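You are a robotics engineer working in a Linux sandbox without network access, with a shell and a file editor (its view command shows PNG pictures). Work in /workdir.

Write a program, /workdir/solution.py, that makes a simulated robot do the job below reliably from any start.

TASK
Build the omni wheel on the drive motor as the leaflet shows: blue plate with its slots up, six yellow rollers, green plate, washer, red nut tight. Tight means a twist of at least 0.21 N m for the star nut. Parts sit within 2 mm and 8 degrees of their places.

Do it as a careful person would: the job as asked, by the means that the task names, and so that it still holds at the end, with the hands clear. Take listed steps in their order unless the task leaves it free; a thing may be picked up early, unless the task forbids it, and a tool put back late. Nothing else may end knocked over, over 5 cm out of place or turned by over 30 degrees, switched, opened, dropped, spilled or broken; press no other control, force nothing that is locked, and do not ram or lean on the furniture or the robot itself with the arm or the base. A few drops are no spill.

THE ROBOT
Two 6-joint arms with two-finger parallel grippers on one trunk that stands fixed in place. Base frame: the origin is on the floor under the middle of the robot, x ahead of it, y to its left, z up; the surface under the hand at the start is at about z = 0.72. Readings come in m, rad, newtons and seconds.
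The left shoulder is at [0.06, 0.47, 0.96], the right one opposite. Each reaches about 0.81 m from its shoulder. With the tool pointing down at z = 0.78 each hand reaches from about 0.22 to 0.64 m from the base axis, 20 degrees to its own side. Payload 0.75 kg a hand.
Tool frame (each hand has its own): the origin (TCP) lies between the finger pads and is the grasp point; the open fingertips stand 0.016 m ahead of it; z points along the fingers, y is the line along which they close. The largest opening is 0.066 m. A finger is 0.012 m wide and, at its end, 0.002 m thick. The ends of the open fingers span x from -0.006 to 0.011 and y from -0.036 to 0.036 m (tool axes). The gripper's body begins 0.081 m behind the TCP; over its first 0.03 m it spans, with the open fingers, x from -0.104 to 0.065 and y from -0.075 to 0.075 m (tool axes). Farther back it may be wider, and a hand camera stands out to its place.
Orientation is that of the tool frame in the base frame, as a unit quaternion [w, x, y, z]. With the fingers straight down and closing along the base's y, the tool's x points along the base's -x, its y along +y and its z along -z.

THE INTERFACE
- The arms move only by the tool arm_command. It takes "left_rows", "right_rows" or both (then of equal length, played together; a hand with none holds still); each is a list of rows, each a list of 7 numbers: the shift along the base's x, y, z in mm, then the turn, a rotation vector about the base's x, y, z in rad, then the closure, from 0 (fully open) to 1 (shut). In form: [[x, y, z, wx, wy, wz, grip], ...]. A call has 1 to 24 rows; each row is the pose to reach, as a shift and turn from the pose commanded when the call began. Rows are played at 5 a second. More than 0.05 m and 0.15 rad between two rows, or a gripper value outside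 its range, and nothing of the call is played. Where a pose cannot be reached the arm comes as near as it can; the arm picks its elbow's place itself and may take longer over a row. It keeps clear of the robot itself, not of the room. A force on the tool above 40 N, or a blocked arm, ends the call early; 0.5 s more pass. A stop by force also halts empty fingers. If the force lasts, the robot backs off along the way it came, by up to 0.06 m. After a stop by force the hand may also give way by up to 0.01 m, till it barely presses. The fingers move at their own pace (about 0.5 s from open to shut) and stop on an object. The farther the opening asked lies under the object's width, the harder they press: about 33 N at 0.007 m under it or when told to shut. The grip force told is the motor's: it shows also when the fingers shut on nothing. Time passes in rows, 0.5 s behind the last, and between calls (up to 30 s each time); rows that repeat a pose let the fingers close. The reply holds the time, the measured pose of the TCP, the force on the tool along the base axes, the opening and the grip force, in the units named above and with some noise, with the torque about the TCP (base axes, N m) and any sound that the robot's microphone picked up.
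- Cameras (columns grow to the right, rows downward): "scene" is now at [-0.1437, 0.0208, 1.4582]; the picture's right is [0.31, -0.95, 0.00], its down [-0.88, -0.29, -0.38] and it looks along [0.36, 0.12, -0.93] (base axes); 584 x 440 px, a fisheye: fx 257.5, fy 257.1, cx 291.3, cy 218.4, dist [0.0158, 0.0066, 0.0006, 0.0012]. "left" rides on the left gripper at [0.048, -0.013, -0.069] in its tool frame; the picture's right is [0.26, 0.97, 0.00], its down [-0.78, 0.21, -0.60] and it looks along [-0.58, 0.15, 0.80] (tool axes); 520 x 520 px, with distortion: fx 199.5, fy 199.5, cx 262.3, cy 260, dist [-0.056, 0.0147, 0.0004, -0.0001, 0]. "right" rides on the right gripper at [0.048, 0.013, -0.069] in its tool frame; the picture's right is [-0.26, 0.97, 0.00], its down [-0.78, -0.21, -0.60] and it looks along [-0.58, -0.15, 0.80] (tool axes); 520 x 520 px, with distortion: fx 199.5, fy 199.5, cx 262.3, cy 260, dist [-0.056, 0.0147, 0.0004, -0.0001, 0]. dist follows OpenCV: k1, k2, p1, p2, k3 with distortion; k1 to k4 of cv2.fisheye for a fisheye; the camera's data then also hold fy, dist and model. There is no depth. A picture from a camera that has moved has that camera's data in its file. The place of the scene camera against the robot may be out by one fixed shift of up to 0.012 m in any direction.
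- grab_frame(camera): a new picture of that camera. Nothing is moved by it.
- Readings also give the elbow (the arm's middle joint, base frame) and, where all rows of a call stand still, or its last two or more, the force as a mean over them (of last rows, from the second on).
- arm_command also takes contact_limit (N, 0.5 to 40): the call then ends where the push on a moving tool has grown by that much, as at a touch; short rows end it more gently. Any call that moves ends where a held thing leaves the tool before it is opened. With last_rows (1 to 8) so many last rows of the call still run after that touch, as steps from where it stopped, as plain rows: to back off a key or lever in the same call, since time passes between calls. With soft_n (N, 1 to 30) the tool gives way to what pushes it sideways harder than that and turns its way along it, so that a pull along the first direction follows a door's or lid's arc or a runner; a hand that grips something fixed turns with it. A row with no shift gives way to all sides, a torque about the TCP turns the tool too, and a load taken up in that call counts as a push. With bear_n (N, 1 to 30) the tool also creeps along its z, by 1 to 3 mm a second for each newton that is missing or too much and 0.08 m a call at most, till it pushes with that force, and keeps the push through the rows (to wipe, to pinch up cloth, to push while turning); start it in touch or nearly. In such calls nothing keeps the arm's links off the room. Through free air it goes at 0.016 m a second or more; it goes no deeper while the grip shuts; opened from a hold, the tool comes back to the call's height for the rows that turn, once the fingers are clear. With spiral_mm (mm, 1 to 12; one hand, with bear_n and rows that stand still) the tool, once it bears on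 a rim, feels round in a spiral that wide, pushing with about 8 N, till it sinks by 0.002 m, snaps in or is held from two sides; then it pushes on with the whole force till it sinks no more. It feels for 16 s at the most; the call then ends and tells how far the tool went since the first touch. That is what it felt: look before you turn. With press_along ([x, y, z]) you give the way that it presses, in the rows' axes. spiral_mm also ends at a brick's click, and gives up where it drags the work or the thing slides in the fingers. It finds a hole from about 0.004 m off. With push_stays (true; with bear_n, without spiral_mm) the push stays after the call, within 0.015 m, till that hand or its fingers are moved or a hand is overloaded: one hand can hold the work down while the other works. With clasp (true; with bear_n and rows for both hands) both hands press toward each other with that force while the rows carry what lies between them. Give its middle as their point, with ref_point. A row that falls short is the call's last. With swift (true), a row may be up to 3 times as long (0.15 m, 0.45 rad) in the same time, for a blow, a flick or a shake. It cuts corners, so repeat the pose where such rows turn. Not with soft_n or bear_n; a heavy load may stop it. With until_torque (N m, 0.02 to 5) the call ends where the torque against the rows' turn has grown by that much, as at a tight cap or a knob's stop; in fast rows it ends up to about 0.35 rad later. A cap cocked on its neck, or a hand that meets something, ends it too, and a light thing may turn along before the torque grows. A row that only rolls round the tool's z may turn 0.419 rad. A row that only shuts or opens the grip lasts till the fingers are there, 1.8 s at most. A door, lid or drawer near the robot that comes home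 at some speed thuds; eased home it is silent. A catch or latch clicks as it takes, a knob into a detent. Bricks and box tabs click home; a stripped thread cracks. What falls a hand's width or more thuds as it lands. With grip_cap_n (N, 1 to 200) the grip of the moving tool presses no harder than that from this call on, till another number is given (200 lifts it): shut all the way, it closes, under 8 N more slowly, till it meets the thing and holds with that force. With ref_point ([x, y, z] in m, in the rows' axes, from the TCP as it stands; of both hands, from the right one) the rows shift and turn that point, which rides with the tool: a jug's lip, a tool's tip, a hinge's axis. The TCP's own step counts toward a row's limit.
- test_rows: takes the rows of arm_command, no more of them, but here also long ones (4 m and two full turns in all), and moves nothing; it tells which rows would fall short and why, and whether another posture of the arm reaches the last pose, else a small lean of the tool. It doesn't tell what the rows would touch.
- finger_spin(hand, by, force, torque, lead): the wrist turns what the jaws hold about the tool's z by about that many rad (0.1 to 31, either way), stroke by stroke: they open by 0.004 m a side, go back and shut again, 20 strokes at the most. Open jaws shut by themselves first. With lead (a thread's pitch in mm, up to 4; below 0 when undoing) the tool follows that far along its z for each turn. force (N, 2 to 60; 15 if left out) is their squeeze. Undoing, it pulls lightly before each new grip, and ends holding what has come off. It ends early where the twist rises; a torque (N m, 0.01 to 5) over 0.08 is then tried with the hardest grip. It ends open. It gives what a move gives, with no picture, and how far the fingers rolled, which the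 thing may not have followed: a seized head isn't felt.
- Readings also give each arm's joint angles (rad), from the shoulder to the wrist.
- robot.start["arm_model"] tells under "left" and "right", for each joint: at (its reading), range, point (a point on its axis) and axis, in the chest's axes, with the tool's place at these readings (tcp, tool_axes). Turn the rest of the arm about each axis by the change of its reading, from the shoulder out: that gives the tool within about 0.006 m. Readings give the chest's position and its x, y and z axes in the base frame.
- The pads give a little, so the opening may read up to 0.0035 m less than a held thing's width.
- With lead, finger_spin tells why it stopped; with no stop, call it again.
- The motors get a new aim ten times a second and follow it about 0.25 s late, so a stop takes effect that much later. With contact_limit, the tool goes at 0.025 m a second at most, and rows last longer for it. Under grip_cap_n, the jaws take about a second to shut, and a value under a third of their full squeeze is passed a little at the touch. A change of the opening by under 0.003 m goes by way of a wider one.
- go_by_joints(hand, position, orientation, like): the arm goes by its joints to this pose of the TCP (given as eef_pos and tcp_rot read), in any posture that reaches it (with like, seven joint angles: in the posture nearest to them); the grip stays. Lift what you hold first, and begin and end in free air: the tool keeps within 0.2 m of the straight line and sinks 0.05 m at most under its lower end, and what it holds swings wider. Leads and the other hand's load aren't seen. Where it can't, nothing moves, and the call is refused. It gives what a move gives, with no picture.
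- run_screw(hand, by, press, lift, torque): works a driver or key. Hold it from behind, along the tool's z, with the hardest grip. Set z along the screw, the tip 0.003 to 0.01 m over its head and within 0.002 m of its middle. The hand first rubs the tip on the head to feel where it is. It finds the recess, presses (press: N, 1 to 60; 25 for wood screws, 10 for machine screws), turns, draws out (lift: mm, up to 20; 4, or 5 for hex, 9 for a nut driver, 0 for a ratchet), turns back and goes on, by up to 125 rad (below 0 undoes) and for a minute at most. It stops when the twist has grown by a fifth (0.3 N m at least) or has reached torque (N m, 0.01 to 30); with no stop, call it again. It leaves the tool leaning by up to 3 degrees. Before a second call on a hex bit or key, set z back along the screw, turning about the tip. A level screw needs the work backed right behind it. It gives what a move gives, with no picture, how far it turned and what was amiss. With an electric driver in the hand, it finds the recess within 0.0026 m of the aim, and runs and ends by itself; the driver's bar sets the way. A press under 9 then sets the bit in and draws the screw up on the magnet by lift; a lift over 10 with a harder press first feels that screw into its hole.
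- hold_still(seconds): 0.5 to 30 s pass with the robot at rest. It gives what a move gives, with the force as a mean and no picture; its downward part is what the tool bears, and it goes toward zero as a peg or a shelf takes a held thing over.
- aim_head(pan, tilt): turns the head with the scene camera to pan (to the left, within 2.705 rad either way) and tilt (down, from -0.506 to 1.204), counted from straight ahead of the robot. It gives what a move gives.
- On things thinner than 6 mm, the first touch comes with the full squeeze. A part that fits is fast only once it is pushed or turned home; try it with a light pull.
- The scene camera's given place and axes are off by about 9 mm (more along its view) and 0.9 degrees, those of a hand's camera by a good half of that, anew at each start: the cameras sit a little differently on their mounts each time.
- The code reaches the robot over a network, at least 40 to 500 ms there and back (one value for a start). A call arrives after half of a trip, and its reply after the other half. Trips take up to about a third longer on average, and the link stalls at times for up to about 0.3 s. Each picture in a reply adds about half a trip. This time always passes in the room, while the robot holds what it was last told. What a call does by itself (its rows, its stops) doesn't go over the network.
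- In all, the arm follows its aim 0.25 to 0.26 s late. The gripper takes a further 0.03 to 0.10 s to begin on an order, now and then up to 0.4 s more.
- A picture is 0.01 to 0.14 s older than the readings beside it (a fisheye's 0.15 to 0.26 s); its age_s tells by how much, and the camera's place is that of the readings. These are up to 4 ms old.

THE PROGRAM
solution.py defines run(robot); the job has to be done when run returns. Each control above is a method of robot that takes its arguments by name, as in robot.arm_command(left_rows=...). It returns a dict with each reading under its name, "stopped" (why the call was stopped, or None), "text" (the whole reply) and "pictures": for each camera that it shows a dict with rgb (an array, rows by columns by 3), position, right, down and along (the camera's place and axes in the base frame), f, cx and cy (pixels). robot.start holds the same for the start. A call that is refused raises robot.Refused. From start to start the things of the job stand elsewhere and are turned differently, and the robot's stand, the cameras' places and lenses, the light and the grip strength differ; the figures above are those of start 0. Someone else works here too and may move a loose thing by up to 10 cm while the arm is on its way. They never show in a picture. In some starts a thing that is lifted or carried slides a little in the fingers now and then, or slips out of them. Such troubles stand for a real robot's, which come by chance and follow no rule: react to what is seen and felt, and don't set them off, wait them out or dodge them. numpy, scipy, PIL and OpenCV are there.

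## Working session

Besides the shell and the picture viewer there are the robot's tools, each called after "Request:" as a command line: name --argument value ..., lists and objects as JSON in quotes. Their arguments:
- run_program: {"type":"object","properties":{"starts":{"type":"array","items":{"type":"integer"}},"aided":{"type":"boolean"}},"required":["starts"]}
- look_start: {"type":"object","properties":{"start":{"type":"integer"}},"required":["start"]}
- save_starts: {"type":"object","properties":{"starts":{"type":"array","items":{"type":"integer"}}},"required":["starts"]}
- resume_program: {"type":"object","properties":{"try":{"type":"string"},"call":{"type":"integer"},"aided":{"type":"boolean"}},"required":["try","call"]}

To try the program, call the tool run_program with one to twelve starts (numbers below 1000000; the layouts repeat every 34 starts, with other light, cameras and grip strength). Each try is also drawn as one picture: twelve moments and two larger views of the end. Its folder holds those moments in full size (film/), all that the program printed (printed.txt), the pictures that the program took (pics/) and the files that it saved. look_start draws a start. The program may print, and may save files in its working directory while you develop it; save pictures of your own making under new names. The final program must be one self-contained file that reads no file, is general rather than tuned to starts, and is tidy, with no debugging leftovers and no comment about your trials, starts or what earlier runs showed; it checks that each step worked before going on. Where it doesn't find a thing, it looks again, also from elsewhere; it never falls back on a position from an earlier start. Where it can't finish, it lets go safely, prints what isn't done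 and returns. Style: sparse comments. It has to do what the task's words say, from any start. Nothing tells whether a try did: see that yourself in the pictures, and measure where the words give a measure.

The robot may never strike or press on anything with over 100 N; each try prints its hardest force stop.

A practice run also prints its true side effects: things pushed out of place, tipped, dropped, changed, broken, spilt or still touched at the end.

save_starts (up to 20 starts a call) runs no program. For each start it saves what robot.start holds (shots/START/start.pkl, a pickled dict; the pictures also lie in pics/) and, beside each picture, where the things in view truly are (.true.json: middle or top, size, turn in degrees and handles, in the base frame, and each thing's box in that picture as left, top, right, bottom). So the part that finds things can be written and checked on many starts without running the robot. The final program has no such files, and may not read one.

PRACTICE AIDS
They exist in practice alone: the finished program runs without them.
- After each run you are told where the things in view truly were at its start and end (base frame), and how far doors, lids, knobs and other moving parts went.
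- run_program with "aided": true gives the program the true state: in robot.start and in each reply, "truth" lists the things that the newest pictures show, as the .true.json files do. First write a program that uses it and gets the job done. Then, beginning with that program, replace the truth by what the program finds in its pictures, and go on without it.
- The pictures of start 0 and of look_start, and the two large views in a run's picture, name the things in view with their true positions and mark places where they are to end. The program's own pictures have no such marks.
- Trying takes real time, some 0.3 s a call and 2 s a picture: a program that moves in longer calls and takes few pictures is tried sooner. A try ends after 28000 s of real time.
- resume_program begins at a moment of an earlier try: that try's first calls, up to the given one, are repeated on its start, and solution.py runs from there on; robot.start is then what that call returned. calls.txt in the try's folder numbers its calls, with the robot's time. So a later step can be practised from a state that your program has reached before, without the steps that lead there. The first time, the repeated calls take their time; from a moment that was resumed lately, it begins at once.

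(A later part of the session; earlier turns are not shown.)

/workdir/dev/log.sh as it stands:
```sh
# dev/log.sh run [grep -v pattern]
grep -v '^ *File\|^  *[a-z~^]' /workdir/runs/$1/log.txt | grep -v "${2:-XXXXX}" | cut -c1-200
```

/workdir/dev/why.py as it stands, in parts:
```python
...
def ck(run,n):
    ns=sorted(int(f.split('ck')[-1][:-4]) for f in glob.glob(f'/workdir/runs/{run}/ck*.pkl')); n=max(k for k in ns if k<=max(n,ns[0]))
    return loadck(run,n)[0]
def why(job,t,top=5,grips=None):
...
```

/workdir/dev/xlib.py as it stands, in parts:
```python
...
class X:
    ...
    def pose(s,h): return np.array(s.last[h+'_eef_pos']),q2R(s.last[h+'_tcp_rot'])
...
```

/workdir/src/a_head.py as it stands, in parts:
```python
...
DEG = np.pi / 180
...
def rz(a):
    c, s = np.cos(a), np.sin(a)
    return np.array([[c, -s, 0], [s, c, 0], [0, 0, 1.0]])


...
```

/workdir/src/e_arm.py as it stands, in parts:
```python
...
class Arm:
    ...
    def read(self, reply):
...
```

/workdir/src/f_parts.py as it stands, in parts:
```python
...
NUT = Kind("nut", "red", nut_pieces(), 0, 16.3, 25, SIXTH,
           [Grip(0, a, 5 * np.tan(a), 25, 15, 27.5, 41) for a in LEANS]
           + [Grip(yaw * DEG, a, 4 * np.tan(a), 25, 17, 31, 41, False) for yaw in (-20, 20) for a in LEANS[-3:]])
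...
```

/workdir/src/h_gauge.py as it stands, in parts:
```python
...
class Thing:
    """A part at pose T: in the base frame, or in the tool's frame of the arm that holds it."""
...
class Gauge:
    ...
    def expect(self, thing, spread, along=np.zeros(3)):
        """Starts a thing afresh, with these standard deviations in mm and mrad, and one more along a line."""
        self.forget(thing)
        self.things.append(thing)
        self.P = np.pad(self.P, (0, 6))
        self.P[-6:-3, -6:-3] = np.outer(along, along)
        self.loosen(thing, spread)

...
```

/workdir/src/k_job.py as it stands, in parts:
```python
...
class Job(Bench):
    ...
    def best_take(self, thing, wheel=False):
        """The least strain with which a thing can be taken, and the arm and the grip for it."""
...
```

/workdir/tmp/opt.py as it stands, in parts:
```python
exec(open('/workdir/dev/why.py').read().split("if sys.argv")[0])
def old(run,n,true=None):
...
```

```bash
cd /workdir; python3 -c "
import cv2
a=cv2.imread('runs/027_start73/film.png')[715:790,1040:1150]
b=cv2.imread('runs/027_start98/film.png')[600:]
import numpy as np
a=cv2.resize(a,None,fx=6,fy=6,interpolation=cv2.INTER_CUBIC)
cv2.imwrite('tmp/a.png',np.vstack([cv2.copyMakeBorder(a,0,0,0,b.shape[1]-a.shape[1],0),b]))"; ls pics | head -3; ls tmp | head -50; cat dev/xl.py
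```

```text
D.npy
RR0.npy
RR12.npy
a.png
allplan.txt
b.png
blue.pkl
blue2.pkl
cal.pkl
cams20.pkl
cams28.pkl
cams5.pkl
cams7.pkl
cap.py
crop.py
deck.pkl
e.py
ed.py
ed1.py
ed2.py
final.py
fing.py
h1.txt
h2.txt
log.pkl
log.txt
m.py
m0.png
m1.png
m2.png
mont.py
mount20.pkl
mount28.pkl
mount5.pkl
mount7.pkl
o.py
o1
o2
obs8.pkl
obs8b.pkl
opt.py
opt2.py
p0.txt
p1.png
p1.txt
p2.png
p3.png
plan_all.txt
prof.out
s.py
import pickle,time,io,base64,zlib,traceback,os
np.set_printoptions(precision=4,suppress=True,linewidth=200)
_LOG=[]; _FITS=[]; _CALLS=[]; _REC=[None]
_NAMES={'blue plate':'slotted plate','roller':'wheel roller','green plate':'cover plate','washer':'thick washer','nut':'star nut'}
_MID={'blue plate':-4.0,'roller':0,'green plate':8,'washer':2.5,'nut':12.5}
def mmdeg(g): return np.round(g*[1e3,1e3,1e3,1/DEG,1/DEG,1/DEG],1).tolist()
def _show(x):
    if isinstance(x,Thing):
        T=x.place(); p=apply(T,[0,0,_MID.get(x.kind.name,0)*MM]); s=f"{x.kind.name}@{np.round(p*1e3,1).tolist()} yaw {heading(T[:3,0])/DEG:.1f} tilt {(np.arcsin(abs(T[2,0])) if x.kind is ROLLER else np.arccos(min(T[2,2],1)))/DEG:.1f}"
        tr=[t for t in (_REC[0].truth or []) if t['name']==_NAMES.get(x.kind.name)]
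        if tr:
            t=min(tr,key=lambda t:np.linalg.norm(t['centre']-p)); s+=f" | err {np.round((p-t['centre'])*1e3,1).tolist()} yaw {wrap(heading(T[:3,0])-t['yaw']*DEG,x.kind.period or 1e-9)/DEG:.1f} tilt {t['tilt']}"
        return s
    return str(x)
class _P(pickle.Pickler):
    def persistent_id(s,o):
        if o is _REC[0]: return 'robot'
        return s.names.get(id(o))
class _U(pickle.Unpickler):
    def persistent_load(s,n): return _REC[0] if n=='robot' else _named()[n]
def _named():
    d={k:v for k,v in globals().items() if isinstance(v,(Kind,Shape,Grip)) or (isinstance(v,type) and v.__module__==Job.__module__)}
    for k,v in list(d.items()):
        if isinstance(v,Kind): d.update({f'{k}.{i}':g for i,g in enumerate(v.grips)})
    return d
def _flush():
    open('log.txt','w').write('\n'.join(_LOG)+'\n'); pickle.dump((_FITS,_CALLS),open('log.pkl','wb'))
def L(*a):
    r=_REC[0]
    if a[0]=='fit':
        _,view,thing,fit,d,blur=a; name=thing.kind.name if thing else 'fingers'
        _FITS.append(dict(n=r.pic,cam=view.arm.name,name=name,T=fit.T,share=fit.share,count=fit.count,odd=fit.odd,blur=blur,d=d,opening=view.arm.opening,lens=r.job.gauge.lens[view.arm.name],camera=r.job.gauge.camera(view.arm),
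            others=[(t.kind.name,t.place()) for t in r.job.gauge.things if t is not thing]))
        _LOG.append(f"{r.n:4d}      fit#{len(_FITS)-1} {name} pic {r.pic} share {fit.share:.2f} n {fit.count:.0f} odd {fit.odd:.0f} blur {blur:.1f} d {mmdeg(d)}")
    elif a[0]=='slide':
        _,arm,before,pred,step,extra,err=a; f=lambda v,k=1:np.round(v*1e3,k).tolist()
        _LOG.append(f"{r.n:4d} {r.clock:5.0f}   slide {f(step)} extra {f(extra)} err {f(err)} | q-pred {f(arm.q-before-pred)} pred {[int(x) for x in f(pred,0)]}")
    elif a[0]=='follow':
        _,arm,q=a; _LOG.append(f"{r.n:4d} {r.clock:5.0f}   follow {arm.name[0]} err {mmdeg(gap(arm.true.fk(q),arm.tool()))} half {np.round(arm.play[6:]*1e3,1).tolist()} bend {arm.q[2]-arm.chain.crook:.2f}")
    elif a[0]=='checkpoint':
        b=io.BytesIO(); p=_P(b); p.names={id(v):k for k,v in _named().items()}
        for arm in a[1].arms: arm.reply={k:v for k,v in arm.reply.items() if k not in('pictures','truth')}
        v=a[1].head_view; v.maps={}; v.rgb=v.rgb.astype(np.uint8); p.dump(a[1:]); v.rgb=v.rgb.astype(np.float32); open(f'ck{r.n}.pkl','wb').write(b.getvalue()); _LOG.append(f'{r.n:4d} {r.clock:5.0f} checkpoint'); _flush()
    else: _LOG.append(f'{r.n:4d} {r.clock:5.0f} '+' '.join(map(_show,a))); r.troubles+=a[0]=='trouble' and 'anew' not in str(a[1])
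class Recorder:
    def __init__(s,robot,n=0): s._r=robot; s.start=robot.start; s.Refused=robot.Refused; s.n=n; s.pic=0; s.clock=robot.start.get('clock',0); s.truth=None; s.troubles=0
    def __getattr__(s,name):
        f=getattr(s._r,name)
        def call(**k):
            if s.clock>_CAP[0] or s.troubles>_CAP[1]: raise _Stop('cap')
            s.n+=1; r=f(**k); s.clock=r.get('clock',s.clock)
            if name=='grab_frame':
                s.pic=s.n
                if r.get('truth'): s.truth=r['truth']['things'] if isinstance(r['truth'],dict) else r['truth']
            _CALLS.append((s.n,name,k,{a:b for a,b in r.items() if a!='pictures'}))
            if r.get('stopped'): L('STOPPED',r['stopped'])
            if 'sound' in r and r['sound']: L('SOUND',r['sound'])
            return r
        return call
def run(robot):
    t0=time.time(); r=_REC[0]=Recorder(robot,_RESUME[0] if _RESUME else 0)
    try:
        if _RESUME:
            state=_U(io.BytesIO(zlib.decompress(base64.b64decode(_RESUME[1])))).load(); r.job=state[0]; r.job.head_view.rgb=r.job.head_view.rgb.astype(np.float32); resume(*state)
        else:
            r.job=Job(r); main(r.job)
    except BaseException:
        L(traceback.format_exc()); print(traceback.format_exc().splitlines()[-1][-100:])
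    _flush(); print('real',round(time.time()-t0),'sim',round(r.clock),'calls',r.n,'troubles',r.troubles)
def main(job):
    job.build(); job.persist(job.withdraw); print('tight',job.tight)
def resume(job):
    job.assemble(); job.persist(job.withdraw); print('tight',job.tight)
class _Stop(BaseException): pass
_CAP=[2600,14]
```

View /workdir/tmp/a.png

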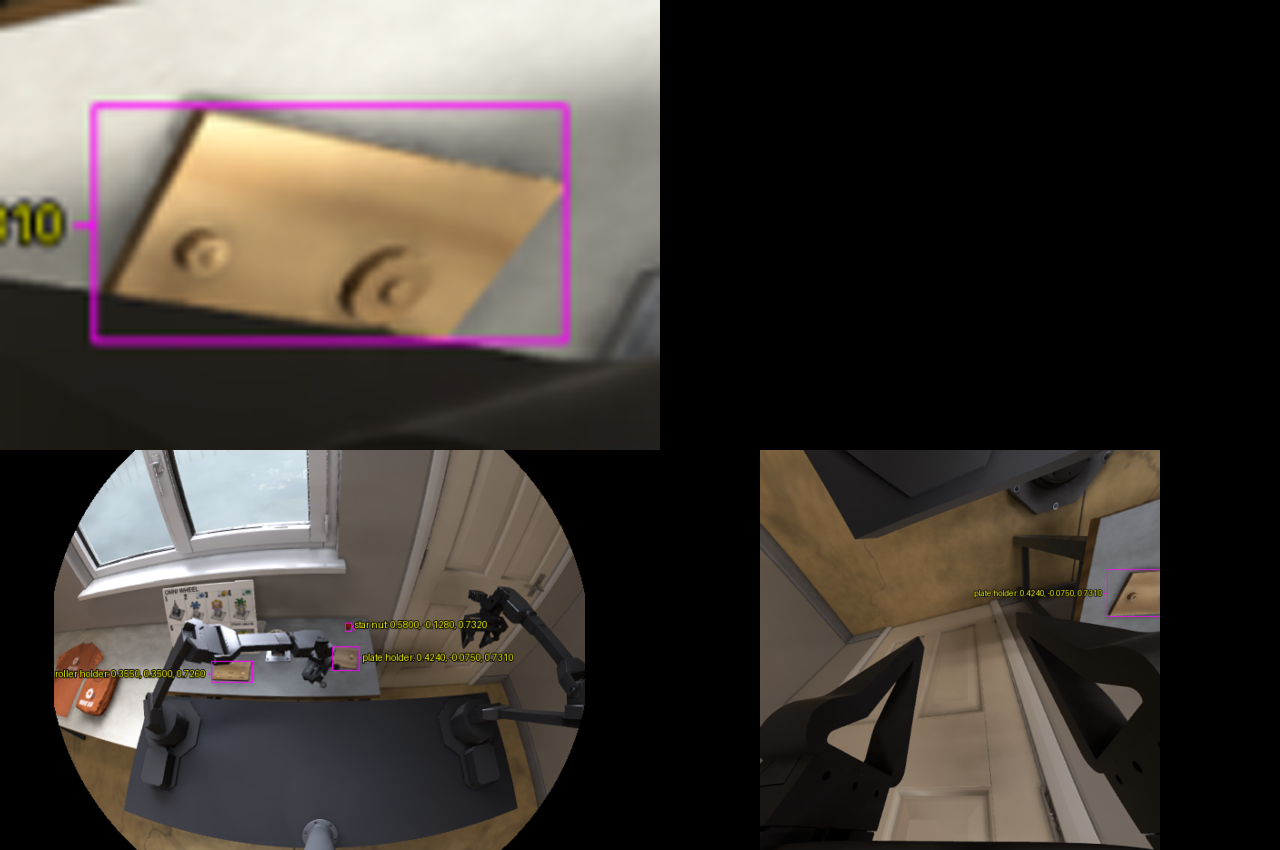

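```bash
cd /workdir; cat > tmp/w.py <<'E'
exec(open('/workdir/dev/why.py').read())
for n in (29,362):
    job=ck('027_start73',n)
    print('motor',job.motor.T[:3,3],[a.true.shoulder for a in job.arms])
    t=Thing(NUT,pose((0.625,0.0366,0.7186),rz(7*DEG))); job.gauge.expect(t,[1]*6); job.loose.append(t)
    s,a,g=job.best_take(t); print(n,s,a.name,NUT.grips.index(g)); why(job,t)
E
python3 tmp/w.py; grep -h "no longer where" runs/019*/log.txt runs/02[0-7]*/log.txt | sed 's/.*trouble//' | sort | uniq -c; sed -n 1,92p src/e_arm.py
```

```text
motor [0.4945 0.021  0.7191] [array([0.057 , 0.4698, 0.9613]), array([ 0.061 , -0.4672,  0.9598])]
29 inf left 0
       l11 lean 45 ease -0.03/0.06 body-stand -32.9 finger-stand -4.9 tips 15.6 q [-0.75  1.25  0.68  0.61  0.6  -1.01]
       l13 lean 40 ease 0.02/0.10 body-stand -51.1 finger-stand -16.8 tips 15.6 q [-0.66  1.21  0.72  0.06  0.5  -0.22]
       l14 lean 45 ease 0.06/0.14 body-stand -53.1 finger-stand -18.6 tips 15.6 q [-0.66  1.16  0.86  0.14  0.33 -0.3 ]
       l7 lean 40 ease -0.03/0.05 body-stand -55.5 finger-stand -20.0 tips 13.6 q [-0.58  1.25  0.63 -0.43  0.6   0.53]
       l8 lean 45 ease 0.02/0.10 body-stand -60.5 finger-stand -22.5 tips 13.6 q [-0.57  1.2   0.78 -0.62  0.45  0.72]
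motor [0.4927 0.0195 0.7192] [array([0.053 , 0.4704, 0.9626]), array([ 0.0584, -0.4668,  0.9606])]
362 inf left 0
       l11 lean 45 ease -0.05/0.04 body-stand -34.0 body-roller -14.5 tips 15.6 q [-0.74  1.27  0.63  0.57  0.62 -0.96]
       l13 lean 40 ease -0.01/0.07 body-stand -52.1 finger-stand -17.8 tips 15.6 q [-0.65  1.23  0.67  0.04  0.54 -0.18]
       l14 lean 45 ease 0.04/0.13 body-stand -55.2 finger-stand -19.6 tips 15.6 q [-0.65  1.18  0.82  0.1   0.36 -0.25]
       l8 lean 45 ease -0.00/0.08 body-stand -61.3 finger-stand -23.3 tips 13.6 q [-0.57  1.22  0.73 -0.62  0.48  0.72]
      1  the green plate is no longer where it was
      5  the nut is no longer where it was
     14  the roller is no longer where it was
     11  the washer is no longer where it was
# ---------------------------------------------------------------- arms

def rx(a):
    c, s = np.cos(a), np.sin(a)
    return np.array([[1.0, 0, 0], [0, c, -s], [0, s, c]])


def ry(a):
    c, s = np.cos(a), np.sin(a)
    return np.array([[c, 0, s], [0, 1.0, 0], [-s, 0, c]])


DOWN = np.diag([-1.0, 1.0, -1.0])
AHEAD = ry(np.pi / 2)


def facing(yaw, lean=0.0, side=0.0):
    """Fingers down, the camera looking along yaw; lean tips them that way, side to the left of it."""
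    return rz(yaw) @ ry(-lean) @ rx(side) @ DOWN


class Chain:
    """Kinematics of one arm. The angles are signed as for the right arm."""

    def __init__(self, model, chest):
        points = np.array(model["point"])
        self.shoulder = points[1] + chest
        upper = points[3] - points[1]
        self.upper = np.linalg.norm(upper)
        self.fore = np.linalg.norm(points[5] - points[3])
        self.hand = np.linalg.norm(model["tcp"] - points[5])
        self.crook = np.arcsin(upper @ np.cross(model["axis"][1], UP) / self.upper) - model["at"][1]
        mirror = np.sign(model["axis"][0][2])
        self.signs = np.array([mirror, 1, 1, mirror, 1, mirror])
        self.limits = np.array(model["range"])[[0, 1, 3, 4, 5, 6]]
        self.offset, self.stand, self.ahead = np.zeros(6), np.eye(3), AHEAD
        turned = self.fk(np.array(model["at"])[[0, 1, 3, 4, 5, 6]] * self.signs)[:3, :3]
        self.ahead = AHEAD @ rot(rotvec(turned.T @ np.transpose(model["tool_axes"])))

    def frames(self, q):
        """The tool's pose, and each joint's axis and a point on it."""
        q = q + self.offset
        A = self.stand @ rz(q[0])
        elbow = self.shoulder + self.upper * (A @ ry(q[1] + self.crook))[:, 2]
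        B = A @ ry(q[1] + q[2] - np.pi / 2)
        wrist = elbow + self.fore * B[:, 0]
        C = B @ rx(q[3]) @ ry(q[4])
        T = pose(wrist + self.hand * C[:, 0], C @ rx(q[5]) @ self.ahead)
        return (T, np.array([A[:, 2], A[:, 1], A[:, 1], B[:, 0], C[:, 1], C[:, 0]]),
                np.array([self.shoulder, self.shoulder, elbow, wrist, wrist, wrist]))

    def fk(self, q):
        return self.frames(q)[0]

    def jacobian(self, q):
        T, axes, points = self.frames(q)
        return np.c_[np.cross(axes, T[:3, 3] - points), axes].T

    def sag(self, q):
        """How far gravity pulls each joint from its aim."""
        T, axes, points = self.frames(q)
        weight = points[3] + np.array([[0], [0.25], [0.25], [1], [1], [0]]) * (T[:3, 3] - points[3])
        return (np.cross(weight - points, -UP) * axes).sum(1) * [0, 0.040, 0.030, 0.06, 0.022, 0]

    def ik(self, T):
        """Joint angles for a pose, elbow up and wrist bent down; None beyond the reach."""
        w = (T[:3, 3] - self.hand * T[:3, :3] @ self.ahead[0] - self.shoulder) @ self.stand
        far = np.linalg.norm(w)
        bend = (far ** 2 - self.upper ** 2 - self.fore ** 2) / (2 * self.upper * self.fore)
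        if abs(bend) > 1:
            return None
        bend = np.arccos(bend)
        q0 = heading(w)
        q1 = (np.arctan2(np.hypot(w[0], w[1]), w[2]) - self.crook
              - np.arctan2(self.fore * np.sin(bend), self.upper + self.fore * np.cos(bend)))
        q2 = bend + self.crook
        M = (self.stand @ rz(q0) @ ry(q1 + q2 - np.pi / 2)).T @ T[:3, :3] @ self.ahead.T
        return np.array([q0, q1, q2, np.arctan2(M[1, 0], -M[2, 0]), np.arccos(np.clip(M[0, 0], -1, 1)),
                         np.arctan2(M[0, 1], M[0, 2])]) - self.offset

    def ease(self, q):
        """Room in rad to the nearest limit, stretched elbow or straight wrist."""
        if q is None:
            return -1.0
        return min((q - self.limits[:, 0]).min(), (self.limits[:, 1] - q).min(), q[2] - self.crook - 0.2, q[4] - 0.2)


class Hopeless(Exception):
    """The job can't be finished."""


class Trouble(Exception):
```

```bash
cd /workdir; for s in 69 71 75 78 84 87 90 93 94 97 98; do echo "== $s $(tail -1 runs/027_start$s/printed.txt)"; sh dev/log.sh 027_start$s "fit#\|checkpoint\|gate\|follow\|choose\|pinch" | grep -B4 "trouble" | grep -v washer | cut -c1-150 | head -42; done
```

```text
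== 69 real 2367 sim 1400 calls 666 troubles 3
  32   136 seen roller@[557.5, 34.1, 728.6] yaw -20.2 tilt 17.7 | err [-3.5, 10.1, -4.4] yaw -25.2 tilt 30
  34   143   slide [-1.3, 0.9, -6.4] extra [0.2, 0.1, 0.1] err [1.4, 0.0, 2.3] | q-pred [-1.0, -3.1, 0.8, -0.4, -3.6, 0.3] pred [3, 13, -4, 0, -8, 0]
  35   143 seen roller@[556.7, 33.5, 732.2] yaw -33.2 tilt 16.3 | err [-4.3, 7.5, -0.8] yaw -35.2 tilt 30
  36   145   slide [-1.8, -0.4, -6.9] extra [-2.1, -1.9, 0.3] err [3.7, 1.5, 7.8] | q-pred [-2.6, -4.8, -6.8, 7.3, -5.7, 4.4] pred [2, 0, 26, 9, -33, 
  36   145 trouble the arm is held up
--
  50   193 closed 0.0197 32.9
  52   195 held [-11.1, -1.4, 2.2, -0.4, 11.2, 9.4] roller@[555.4, 37.8, 764.4] yaw -32.2 tilt 14.1 | err [-4.6, 8.8, 0.4] yaw -30.2 tilt 35
  52   195 stopover 4.454912513436736 0 [ 0.351  -0.017   0.7305]
  55   205 held [-0.4, 0.8, 4.5, 3.4, -34.7, 17.9] roller@[350.9, -19.7, 763.4] yaw -169.0 tilt 43.4 | err [-2.1, 5.3, -2.6] yaw 4.0 tilt 87
  55   205 trouble out of reach
--
 287   633 landed [0.1, -1.2, -0.1, -0.0, 0.2, -0.1]
 288   634   slide [0.1, -1.2, -6.1] extra [2.4, -2.1, -0.0] err [-0.3, 1.5, -0.7] | q-pred [2.7, 1.1, -0.2, -1.1, -1.0, 2.0] pred [-3, 18, 0, -23, -9
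 289   636   slide [0.3, -1.5, -3.8] extra [0.0, 0.1, -0.4] err [0.4, 0.2, 0.5] | q-pred [-0.2, -0.6, -1.6, 2.3, 1.1, -2.7] pred [-3, 11, 0, -13, -4, 
 289   636 down -0.9804118807378304
 293   641 trouble the roller has to be gripped anew
--
 379   811   slide [-0.2, 0.1, -8.4] extra [1.0, 0.8, 0.5] err [0.6, 0.5, 4.4] | q-pred [0.3, -3.8, -6.7, -0.7, 9.7, 1.4] pred [0, 14, 0, 0, -11, 0]
 380   813   slide [-0.6, -0.5, -4.4] extra [1.2, 1.3, 2.0] err [0.9, 1.4, 4.0] | q-pred [0.5, -2.5, -7.7, 0.0, 4.1, 0.2] pred [0, 7, 0, 0, -1, 0]
 381   815   slide [-0.9, -1.4, -13.0] extra [-1.7, -1.6, -1.1] err [4.8, 6.2, 10.6] | q-pred [0.5, -5.0, -12.4, -6.6, -20.5, -0.3] pred [0, 0, 45, -2
 381   815 down 11.718968432129495
== 71 real 2037 sim 1176 calls 572 troubles 2
 236   493 landed [-1.4, 1.9, -0.6, 1.4, 0.5, 0.5]
 237   494   slide [-1.4, 1.9, -6.6] extra [0.2, -0.7, 0.5] err [3.9, 3.0, 0.1] | q-pred [10.5, -1.1, 3.7, -5.8, -3.5, 1.5] pred [0, 11, 7, 0, -14, 11
 238   496   slide [-3.9, -3.0, -4.6] extra [-2.8, -2.6, 0.4] err [3.5, 0.5, 2.9] | q-pred [7.5, -5.6, 0.4, -5.7, -2.3, -1.8] pred [-12, 9, 0, 0, -11,
 238   496 down 1.4089060235423778
 242   501 trouble the roller has to be gripped anew
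 244   504 plan left roller@[296.6, 88.8, 727.9] yaw -117.3 tilt 1.2 | err [-0.4, -1.2, -2.1] yaw -3.3 tilt 11 0 1
 246   511 trouble the arm is held up
--
 476   979 stroke 12 120 -119.6 height 3.04 0.0271 [-0.15, -0.22, 0.18] [-5.7, 3.1, 1.3] False False
 479   985 miss [0.4, -0.1, 0.1, -0.2, -0.0, -0.1] nut@[448.4, 269.4, 844.9] yaw -14.9 tilt 0.1 | err [-1.6, 4.4, -1.1] yaw 0.1 tilt 0
 480   987 closed 0.0269 32.4
 481   992 stroke 13 120 -119.9 height 2.6 0.0269 [-0.09, -0.22, 0.13] [-3.7, 2.4, 0.7] False False
 484   999 trouble the nut can't be made out
== 75 real 1774 sim 1014 calls 574 troubles 0
== 78 real 1651 sim 952 calls 536 troubles 2
 157   300 landed [-0.3, -0.7, 0.2, -0.2, -0.2, -0.2]
 158   301   slide [-0.3, -0.7, -1.8] extra [0.5, -0.6, -0.3] err [1.2, -1.5, 0.5] | q-pred [0.3, 2.2, -6.6, -1.6, 1.2, 0.0] pred [-1, 6, -4, 0, 0, -1
 159   302 closed 0.021 23.0
 161   304 held [0.2, -0.1, 0.3, -0.6, 0.6, 0.5] roller@[374.5, 123.7, 774.8] yaw 26.2 tilt 0.1 | err [-3.5, 1.7, -0.2] yaw -1.8 tilt 11
 162   308 trouble the arm is held up
--
 226   398 closed 0.0211 22.8
 228   400 held [1.0, 0.2, 1.2, -0.1, 1.4, 0.2] roller@[363.0, 309.8, 766.0] yaw 54.9 tilt 0.3 | err [-2.0, 1.8, -3.0] yaw -1.1 tilt 11
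 231   408 held [0.9, 0.1, 1.2, -0.2, 1.5, 0.1] roller@[415.4, -15.7, 843.4] yaw -121.4 tilt 0.1 | err [-2.6, 1.3, -4.6] yaw -0.4 tilt 10
 233   412   slide [-1.0, 0.3, -7.8] extra [0.8, 0.3, -0.0] err [0.1, 0.7, -0.5] | q-pred [-0.1, -1.2, 4.3, 0.9, -3.0, -0.4] pred [0, 7, 13, 2, -20, -
 234   412 trouble the roller can't be made out in the hand
== 84 real 2049 sim 1179 calls 589 troubles 0
== 87 real 2145 sim 1211 calls 703 troubles 1
  96   216 spotted roller@[387.2, -11.2, 728.7] yaw -73.3 tilt 0.0 | err [-4.8, -4.2, -1.3] yaw 1.7 tilt 0
  96   216 spotted roller@[366.5, 89.9, 731.2] yaw 24.0 tilt 0.3 | err [-5.5, -6.1, 1.2] yaw -2.0 tilt 0
  99   226 spotted roller@[493.6, 302.1, 728.4] yaw 94.3 tilt 0.0 | err [-0.4, -1.9, -1.6] yaw -0.7 tilt 0
  99   226 plan left roller@[493.6, 302.1, 728.4] yaw 94.3 tilt 0.0 | err [-0.4, -1.9, -1.6] yaw -0.7 tilt 0 0 2
 103   243 trouble the roller is no longer where it was
== 90 real 1951 sim 1172 calls 555 troubles 2
  76   217   slide [1.5, -0.8, 1.0] extra [4.9, 2.9, -0.3] err [-0.4, -0.5, -0.1] | q-pred [-1.2, 0.4, -0.7, -0.2, -0.3, -1.6] pred [1, 3, -11, 3, 10,
  76   217 landed [0.4, 0.5, 0.1, -0.2, -0.3, 0.1]
  77   218   slide [0.4, 0.5, -1.9] extra [0.3, -0.4, -0.1] err [0.8, 0.3, -0.1] | q-pred [1.6, 1.0, -1.6, 0.8, 1.2, 0.3] pred [1, 5, -2, 0, 0, 2]
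  78   219 closed 0.0264 27.7
  79   221 trouble the grip on the roller failed
--
 126   311   slide [0.9, -0.8, -3.6] extra [-1.0, 1.0, 0.1] err [-1.1, 1.0, 0.3] | q-pred [0.6, -0.1, 0.1, -0.1, -0.4, 0.5] pred [0, 11, 0, 2, -10, -2
 127   313   slide [1.1, -1.0, -0.3] extra [-2.4, -3.1, 0.4] err [-1.5, 0.9, 0.2] | q-pred [0.7, 0.8, 0.1, 2.0, 0.6, -1.4] pred [-1, 0, 0, -2, 0, -9]
 128   314   slide [1.5, -0.9, -0.2] extra [-0.3, 5.0, -0.1] err [-1.4, 1.0, -0.1] | q-pred [-0.1, 0.3, 0.8, 0.9, -1.5, -1.1] pred [0, 0, 0, 1, -1, 1]
 130   318   slide [0.8, -1.2, -6.3] extra [-1.0, 1.8, -0.1] err [-1.0, 0.7, -0.1] | q-pred [-0.2, -0.1, 1.2, 0.3, -1.0, 1.6] pred [0, 20, 0, 0, -22, 
 131   318 trouble the roller is no longer where it was
== 93 real 1882 sim 1110 calls 557 troubles 0
== 94 real 2064 sim 1214 calls 652 troubles 2
 195   409   slide [-2.4, 0.5, -1.7] extra [-0.1, 0.1, 0.0] err [1.5, 0.3, 0.0] | q-pred [-0.3, 1.4, -2.5, 6.0, -0.7, -2.9] pred [0, 2, 9, 8, -9, -9]
 195   409 landed [-1.5, -0.3, -0.0, 0.6, 1.1, 0.3]
 196   410   slide [-1.5, -0.3, -2.0] extra [0.4, 0.4, 0.1] err [-0.4, 0.6, -0.1] | q-pred [1.0, 0.3, 1.1, 2.3, 0.1, 2.3] pred [0, 5, 3, 1, -7, -6]
 197   412 closed 0.0263 30.8
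 198   413 trouble the grip on the roller failed
--
 301   589   slide [-0.4, -0.2, -3.1] extra [-0.9, -2.1, -0.9] err [1.2, -0.2, -0.4] | q-pred [0.1, 1.3, -1.1, 4.5, -4.2, -8.4] pred [0, 10, 0, 5, -8,
 301   589 landed [-1.2, 0.2, 0.4, 0.0, 0.2, 0.1]
 302   590   slide [-1.2, 0.2, -1.6] extra [1.7, -0.3, -0.2] err [0.3, -0.4, -0.0] | q-pred [-1.6, -0.4, 0.7, 2.2, -1.4, -2.7] pred [0, 6, 0, 0, -1, 0
 303   592 closed 0.0261 31.5
 304   593 trouble the grip on the roller failed
== 97 real 1923 sim 1084 calls 559 troubles 1
 138   300   slide [-0.3, 1.2, -3.4] extra [-3.4, 4.9, 2.6] err [-0.4, -1.2, -0.1] | q-pred [0.0, -2.3, 5.1, -0.9, 0.1, -0.3] pred [2, 15, -19, 0, 9, 
 138   300 landed [0.4, 1.2, 0.1, 0.6, 0.3, -0.3]
 139   300   slide [0.4, 1.2, -1.9] extra [-0.0, -0.1, 0.0] err [0.0, 0.3, 0.5] | q-pred [0.3, -0.1, -1.8, 0.1, 1.5, 0.1] pred [0, 8, -10, 0, 1, 0]
 140   302 closed 0.0257 33.1
 141   303 trouble the grip on the roller failed
== 98 real 1930 sim 1239 calls 558 troubles 15
 143   354   slide [1.0, 0.1, -6.2] extra [-0.5, 0.5, -0.2] err [-0.2, 1.1, -0.6] | q-pred [1.6, 1.4, 0.2, -1.0, 1.0, -0.3] pred [2, 16, 0, -2, -16, 5
 144   354 seen roller@[298.8, 143.9, 729.4] yaw -21.3 tilt 0.0 | err [3.8, 3.9, -1.6] yaw 0.7 tilt 12
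 146   359   slide [0.2, 0.2, -6.5] extra [-0.0, -0.0, -0.0] err [-0.1, -0.1, -0.1] | q-pred [-0.5, 0.2, 0.2, -0.0, -0.8, 1.9] pred [1, 17, 0, -4, -16
 147   359 seen roller@[298.7, 143.8, 729.2] yaw -21.5 tilt 0.2 | err [3.7, 3.8, -1.8] yaw 0.5 tilt 12
 147   359 trouble the arm doesn't come to its aim
--
 247   564   slide [-2.8, 1.3, -1.0] extra [0.8, -1.1, 2.2] err [0.8, 0.2, 1.6] | q-pred [1.7, -5.9, 3.4, 0.3, -2.3, -1.6] pred [-4, 0, 6, 0, 0, -4]
 247   564 landed [-0.8, -0.2, -1.6, 1.5, -0.6, -0.1]
 248   566   slide [-0.8, -0.2, -3.6] extra [1.0, -1.5, -1.8] err [1.6, -1.0, 2.9] | q-pred [1.5, -6.5, -0.9, 1.2, 0.5, 0.5] pred [-2, 9, 0, 0, -8, -2
 249   568 closed 0.0261 27.2
 250   570 trouble the grip on the roller failed
--
 410   912   slide [0.7, 0.0, -2.6] extra [0.1, -0.2, 0.2] err [0.4, -0.2, 0.8] | q-pred [0.3, -0.9, -0.4, -0.3, 0.1, 2.7] pred [1, 7, -5, -2, -2, 2]
 410   912 landed [-0.4, 0.2, -0.8, -0.1, -0.1, 0.1]
 411   913   slide [-0.4, 0.2, -2.8] extra [0.1, -0.2, 0.0] err [0.5, -0.4, 1.1] | q-pred [0.1, -1.2, -0.9, -0.2, 0.3, 0.9] pred [0, 5, 0, 0, -5, 0]
 412   915 closed 0.0 20.8
--
 428   957   slide [-1.9, -0.2, -6.0] extra [0.3, 0.2, -1.1] err [1.6, -2.0, 4.0] | q-pred [0.6, -4.1, 0.3, 0.7, -9.9, 1.8] pred [-3, 10, 0, 0, -8, -7
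 430   960   slide [-1.4, 1.5, -8.0] extra [0.7, -1.3, 0.6] err [1.5, -1.8, 3.5] | q-pred [0.4, -4.1, 0.9, 2.6, -9.2, -0.5] pred [-1, 13, 0, 2, -5, -4
 431   961   slide [-1.4, 1.6, -6.0] extra [-0.5, 0.8, -2.2] err [2.7, -4.1, 5.9] | q-pred [0.5, -1.7, -9.4, 0.8, -8.8, 2.3] pred [-1, 5, 13, 4, -17, 
 431   961 trouble the arm is held up
--
 458  1020   slide [0.3, -0.9, -1.7] extra [-0.1, 0.0, -0.1] err [-0.2, 0.2, -1.0] | q-pred [0.2, 1.6, -0.3, -2.5, -0.9, 2.7] pred [0, 7, -9, 0, 1, 0]
 458  1020 landed [0.2, -0.2, 1.0, 0.4, 0.9, -0.8]
 459  1021   slide [0.2, -0.2, -1.0] extra [0.2, 0.1, -0.6] err [0.0, -0.8, 1.3] | q-pred [-0.5, -0.6, -2.8, -3.4, 1.5, 2.1] pred [0, 3, -3, 2, 0, -2]
 460  1023 closed 0.0 20.7
--
 496  1099 landed [-1.1, 0.1, -0.3, -0.3, 0.3, -0.1]
 497  1101   slide [-1.1, 0.1, -6.3] extra [-0.1, -1.7, -0.8] err [0.6, -0.8, -0.4] | q-pred [-0.3, 1.0, 0.9, 3.6, -1.3, -2.6] pred [0, 15, 0, 25, -1,
 498  1102   slide [-0.6, 0.8, -2.7] extra [-0.8, -1.9, -1.3] err [1.2, 0.1, 2.2] | q-pred [-0.2, -3.8, 0.4, 2.4, -0.4, 0.9] pred [0, 7, 0, 15, 0, -20
 498  1102 down 2.117726121246166
--
 516  1143   slide [0.6, -1.0, -2.1] extra [-0.0, -0.0, 0.0] err [0.1, -0.8, 0.0] | q-pred [-0.1, 1.1, -2.4, -1.4, -0.8, 2.0] pred [0, 8, -8, 0, 0, 0]
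 516  1143 landed [-0.1, 0.8, -0.0, -0.0, 0.1, -0.1]
 517  1144   slide [-0.1, 0.8, -2.0] extra [0.3, -0.7, -0.0] err [0.5, -1.5, 1.1] | q-pred [-0.7, -1.4, -1.0, 1.6, -2.3, -1.2] pred [0, 4, 0, 0, -2, 0
 518  1146 closed 0.0 21.2
--
 549  1218   slide [0.5, -0.6, -1.9] extra [-0.7, -0.3, -0.2] err [0.3, -0.8, 0.3] | q-pred [-0.1, 1.5, -4.3, 0.1, 2.3, -0.1] pred [0, 6, -4, 0, -2, 0
 549  1218 landed [-0.3, 0.8, -0.3, -0.4, 0.1, -0.1]
 550  1220   slide [-0.3, 0.8, -2.3] extra [-2.0, 2.1, 1.8] err [0.5, -0.5, 1.5] | q-pred [0.1, -1.1, -2.0, 1.9, 1.0, -2.2] pred [0, 0, 9, -3, -12, 3]
 551  1221 closed 0.0 21.0
```

```bash
cd /workdir; cat dev/calls.py; python3 dev/calls.py 027_start71 234 247 | cut -c1-260; sh dev/log.sh 027_start71 "fit#" | awk '$1>=230 && $1<=250' | cut -c1-170;  python3 dev/calls.py 027_start78 160 166 | cut -c1-260; sh dev/log.sh 027_start78 "fit#" | awk '$1>=160 && $1<=168' | cut -c1-170
```

```text
"""python3 dev/calls.py RUN a b [t]"""
import pickle,sys,numpy as np
np.set_printoptions(precision=4,suppress=True,linewidth=220)
F,C=pickle.load(open(f'/workdir/runs/{sys.argv[1]}/log.pkl','rb'))
for n,name,k,r in C:
    if int(sys.argv[2])<=n<=int(sys.argv[3]):
        if name=='grab_frame': print(n,'grab'); continue
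        h='left' if 'left_rows' in k or k.get('hand')=='left' else 'right'
        rows=np.array(k.get(h+'_rows',[[0]*7]))
        print(n,f"{r['clock']:.0f}",name[:3],h[0],len(rows),rows[-1].round(2),{a:b for a,b in k.items() if 'rows' not in a and name!='go_by_joints'},'pos',(np.array(r[h+'_eef_pos'])*1e3).round(1),'F',r[h+'_wrist_force'],'T',r[h+'_ft_torque'],'open',r[h+'_opening'],r[h+'_grip_force'],(r['stopped'] or '')[:60])
        if len(sys.argv)>4: print('   ',r['text'][:600].replace('\n',' | '))
234 490 arm l 3 [ 4.55  3.6  -3.22  0.    0.    0.    1.  ] {} pos [307.7  83.7 756.2] F [0.2, -1.9, 7.4] T [0.09, 0.07, 0.03] open 0.0198 33.2 
235 492 arm l 2 [ 0.95  2.32 -2.11  0.    0.    0.    1.  ] {} pos [308.2  83.3 755. ] F [1.7, -4.2, 7.7] T [0.12, 0.06, 0.03] open 0.0198 33.0 
236 493 arm l 2 [ 0.88  2.51 -0.1   0.    0.    0.    1.  ] {} pos [309.9  84.7 754.7] F [2.3, -6.0, 6.7] T [0.08, 0.07, -0.04] open 0.0198 32.9 
237 494 arm l 3 [-1.17  1.27 -6.15  0.    0.    0.    1.  ] {} pos [312.5  89.6 748.1] F [1.8, -4.6, 6.3] T [0.09, 0.03, 0.07] open 0.0198 32.8 
238 496 arm l 3 [-6.68 -5.52 -4.17  0.    0.    0.    1.  ] {} pos [312.1  87.2 746.4] F [3.6, -2.4, 8.6] T [0.15, 0.09, -0.09] open 0.0198 33.0 
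239 497 arm l 2 [0.   0.   0.   0.   0.   0.   0.59] {} pos [302.5  85.2 742.8] F [0.6, -4.8, 5.8] T [0.02, 0.04, 0.05] open 0.0268 0.0 
240 499 arm l 6 [ 1.64 -5.11 45.91 -0.02 -0.01  0.    0.59] {} pos [298.3  90.7 771.5] F [1.7, -3.1, -2.5] T [0.03, -0.03, -0.04] open 0.0268 0.1 
241 501 arm l 2 [0. 0. 0. 0. 0. 0. 0.] {} pos [298.8  91.1 771.8] F [2.1, -1.5, -4.3] T [-0.02, 0.0, -0.01] open 0.0659 0.0 
242 grab
243 503 hol r 1 [0 0 0 0 0 0 0] {'seconds': 0.5} pos [ 267.3 -472.3 1001.3] F [0.3, -0.1, -0.8] T [-0.02, 0.0, 0.03] open 0.0657 0.1 
244 504 arm l 3 [-3.41  5.7   0.02  0.03  0.01 -0.    0.  ] {} pos [296.4  96.4 771.7] F [1.1, -2.3, -2.6] T [-0.09, -0.05, -0.03] open 0.0659 0.1 
245 507 arm l 2 [0.   0.   0.   0.   0.   0.   0.58] {} pos [296.3  96.4 772.2] F [2.4, -2.0, -3.6] T [-0.02, -0.13, -0.04] open 0.028 0.1 
246 511 arm l 15 [ 0.2  -2.1   3.34  0.32 -0.    1.34  0.58] {} pos [297.7  98.1 772.5] F [1.6, -1.0, -3.2] T [0.04, 0.07, -0.04] open 0.028 0.1 
247 512 hol r 1 [0 0 0 0 0 0 0] {'seconds': 0.5} pos [ 267.3 -472.3 1001.3] F [0.1, -0.1, -0.5] T [0.0, 0.0, -0.01] open 0.0657 0.0 
 230   485   follow l err [-0.2, 0.2, -0.9, 0.1, -0.1, -0.0] half [5.3, 4.6, 4.2, 2.8, 2.8, 4.4] bend 1.49
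 231   487   slide [0.3, -0.4, -5.1] extra [-0.4, 0.4, -0.8] err [0.2, -2.4, 2.9] | q-pred [0.3, -4.2, -2.0, -10.2, -0.6, 4.9] pred [0, 11, 0, -5, -11, 7]
 232   487 held [0.0, -0.0, -1.8, -1.0, 0.1, -0.7] roller@[303.5, 86.6, 750.4] yaw -119.8 tilt 0.6 | err [-0.5, 3.6, -0.6] yaw -1.8 tilt 18
 232   487 gate [-0.2, 2.3, -2.9, 0.7, 0.2, -0.2]
 233   489   slide [0.2, 1.9, -7.7] extra [-0.9, -1.1, 0.1] err [-0.5, -2.4, 0.4] | q-pred [-1.1, 1.4, -4.2, -7.3, 0.3, -1.6] pred [0, 15, 4, 0, -17, 11]
 234   490   slide [0.7, 2.1, -3.6] extra [3.8, 1.5, 0.4] err [-0.8, -2.9, 2.2] | q-pred [-4.0, -4.3, -0.1, -5.9, -3.2, -2.1] pred [4, 8, 0, 0, -2, 15]
 235   492   slide [0.8, 2.9, -2.2] extra [0.1, -0.5, 0.1] err [-0.3, -3.3, 1.0] | q-pred [-4.7, 0.6, -5.2, -2.9, -2.1, 2.1] pred [5, 2, 5, 0, -3, 9]
 236   493   slide [0.3, 3.3, -1.0] extra [0.6, -0.8, 0.9] err [1.4, -1.9, 0.6] | q-pred [0.1, 0.2, -4.7, -2.5, -1.4, -0.9] pred [5, 0, 6, 0, 0, 7]
 236   493 landed [-1.4, 1.9, -0.6, 1.4, 0.5, 0.5]
 237   494   slide [-1.4, 1.9, -6.6] extra [0.2, -0.7, 0.5] err [3.9, 3.0, 0.1] | q-pred [10.5, -1.1, 3.7, -5.8, -3.5, 1.5] pred [0, 11, 7, 0, -14, 11]
 238   496   slide [-3.9, -3.0, -4.6] extra [-2.8, -2.6, 0.4] err [3.5, 0.5, 2.9] | q-pred [7.5, -5.6, 0.4, -5.7, -2.3, -1.8] pred [-12, 9, 0, 0, -11, -3]
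 238   496 down 1.4089060235423778
 240   499   follow l err [-3.7, 5.5, -9.4, 1.5, 0.9, -0.2] half [7.8, 5.0, 5.5, 4.9, 2.2, 4.6] bend 1.51
 242   501 trouble the roller has to be gripped anew
 244   504   follow l err [-2.1, 5.5, -9.3, 1.6, 0.7, -0.1] half [7.8, 5.0, 5.5, 4.9, 2.2, 4.6] bend 1.51
 244   504 checkpoint
 244   504 choose [[2.8, 2.5]]
 244   504 plan left roller@[296.6, 88.8, 727.9] yaw -117.3 tilt 1.2 | err [-0.4, -1.2, -2.1] yaw -3.3 tilt 11 0 1
 246   511   follow l err [-2.9, 7.0, -11.5, 1.9, 0.7, -0.3] half [7.8, 5.0, 5.5, 4.9, 2.2, 4.6] bend 1.48
 246   511 trouble the arm is held up
 247   512 checkpoint
 247   512 choose [[7.3, 7.0]]
 247   512 plan left roller@[296.6, 88.8, 727.9] yaw -117.3 tilt 1.2 | err [-0.4, -1.2, -2.1] yaw -3.3 tilt 11 0 1
 249   516   follow l err [-0.3, 6.7, -9.8, 1.5, 0.6, 0.2] half [7.8, 5.0, 5.5, 4.9, 2.2, 4.6] bend 1.48
 250   516 seen roller@[297.7, 90.8, 729.4] yaw -115.8 tilt 0.7 | err [0.7, 0.8, -0.6] yaw -1.8 tilt 11
160 304 arm l 6 [ 5.68 -1.49 50.17 -0.02 -0.02  0.01  1.  ] {} pos [381.2 122.7 792.9] F [0.1, -1.1, -3.0] T [0.0, -0.05, 0.03] open 0.021 23.3 
161 grab
162 308 arm l 14 [  63.28 -182.11   74.23   -0.49   -0.13   -0.46    1.  ] {} pos [455.  -61.6 878.6] F [0.0, -0.6, 1.8] T [0.07, 0.05, 0.02] open 0.021 23.0 
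163 309 hol r 1 [0 0 0 0 0 0 0] {'seconds': 0.5} pos [ 268.3 -469.9  999.8] F [0.1, 0.2, 0.7] T [0.01, -0.02, 0.0] open 0.0662 0.0 
164 310 go_ l 1 [0 0 0 0 0 0 0] {} pos [454.9 -62.  877.4] F [3.1, -4.3, 0.2] T [0.11, 0.03, 0.03] open 0.021 22.8 
165 311 arm l 4 [ -6.31   1.09 -26.6    0.03   0.03   0.     1.  ] {} pos [452.3 -58.1 863.1] F [1.1, -0.2, 1.9] T [0.05, 0.07, -0.08] open 0.021 23.4 
166 grab
 160   304   follow l err [-0.6, -1.0, -2.3, 0.1, 0.3, -0.1] half [6.0, 11.3, 6.7, 2.6, 2.5, 4.8] bend 1.34
 161   304 held [0.2, -0.1, 0.3, -0.6, 0.6, 0.5] roller@[374.5, 123.7, 774.8] yaw 26.2 tilt 0.1 | err [-3.5, 1.7, -0.2] yaw -1.8 tilt 11
 161   304 checkpoint
 162   308   follow l err [2.8, -2.1, 16.9, -1.2, -0.9, -0.1] half [6.0, 11.3, 6.7, 2.6, 2.5, 4.8] bend 0.46
 162   308 trouble the arm is held up
 163   309 checkpoint
 165   311   follow l err [0.2, 1.4, 1.3, -0.3, -0.3, 0.3] half [6.0, 11.3, 6.7, 2.6, 2.5, 4.8] bend 0.51
 166   311 held [0.2, 0.1, 1.1, -0.5, 0.1, 0.3] roller@[448.0, -67.3, 846.9] yaw 1.6 tilt 0.4 | err [-4.0, -0.3, -2.1] yaw -1.4 tilt 18
 167   314   follow l err [-1.0, 1.8, -4.1, 0.2, 0.3, -0.1] half [6.0, 11.3, 6.7, 2.6, 2.5, 4.8] bend 0.45
 168   315   slide [1.0, -1.8, -1.9] extra [0.2, 0.3, -0.1] err [-1.6, 1.8, -3.8] | q-pred [0.3, -0.0, 10.7, -1.2, -0.5, 0.1] pred [0, 18, -28, 0, 10, 0]
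```

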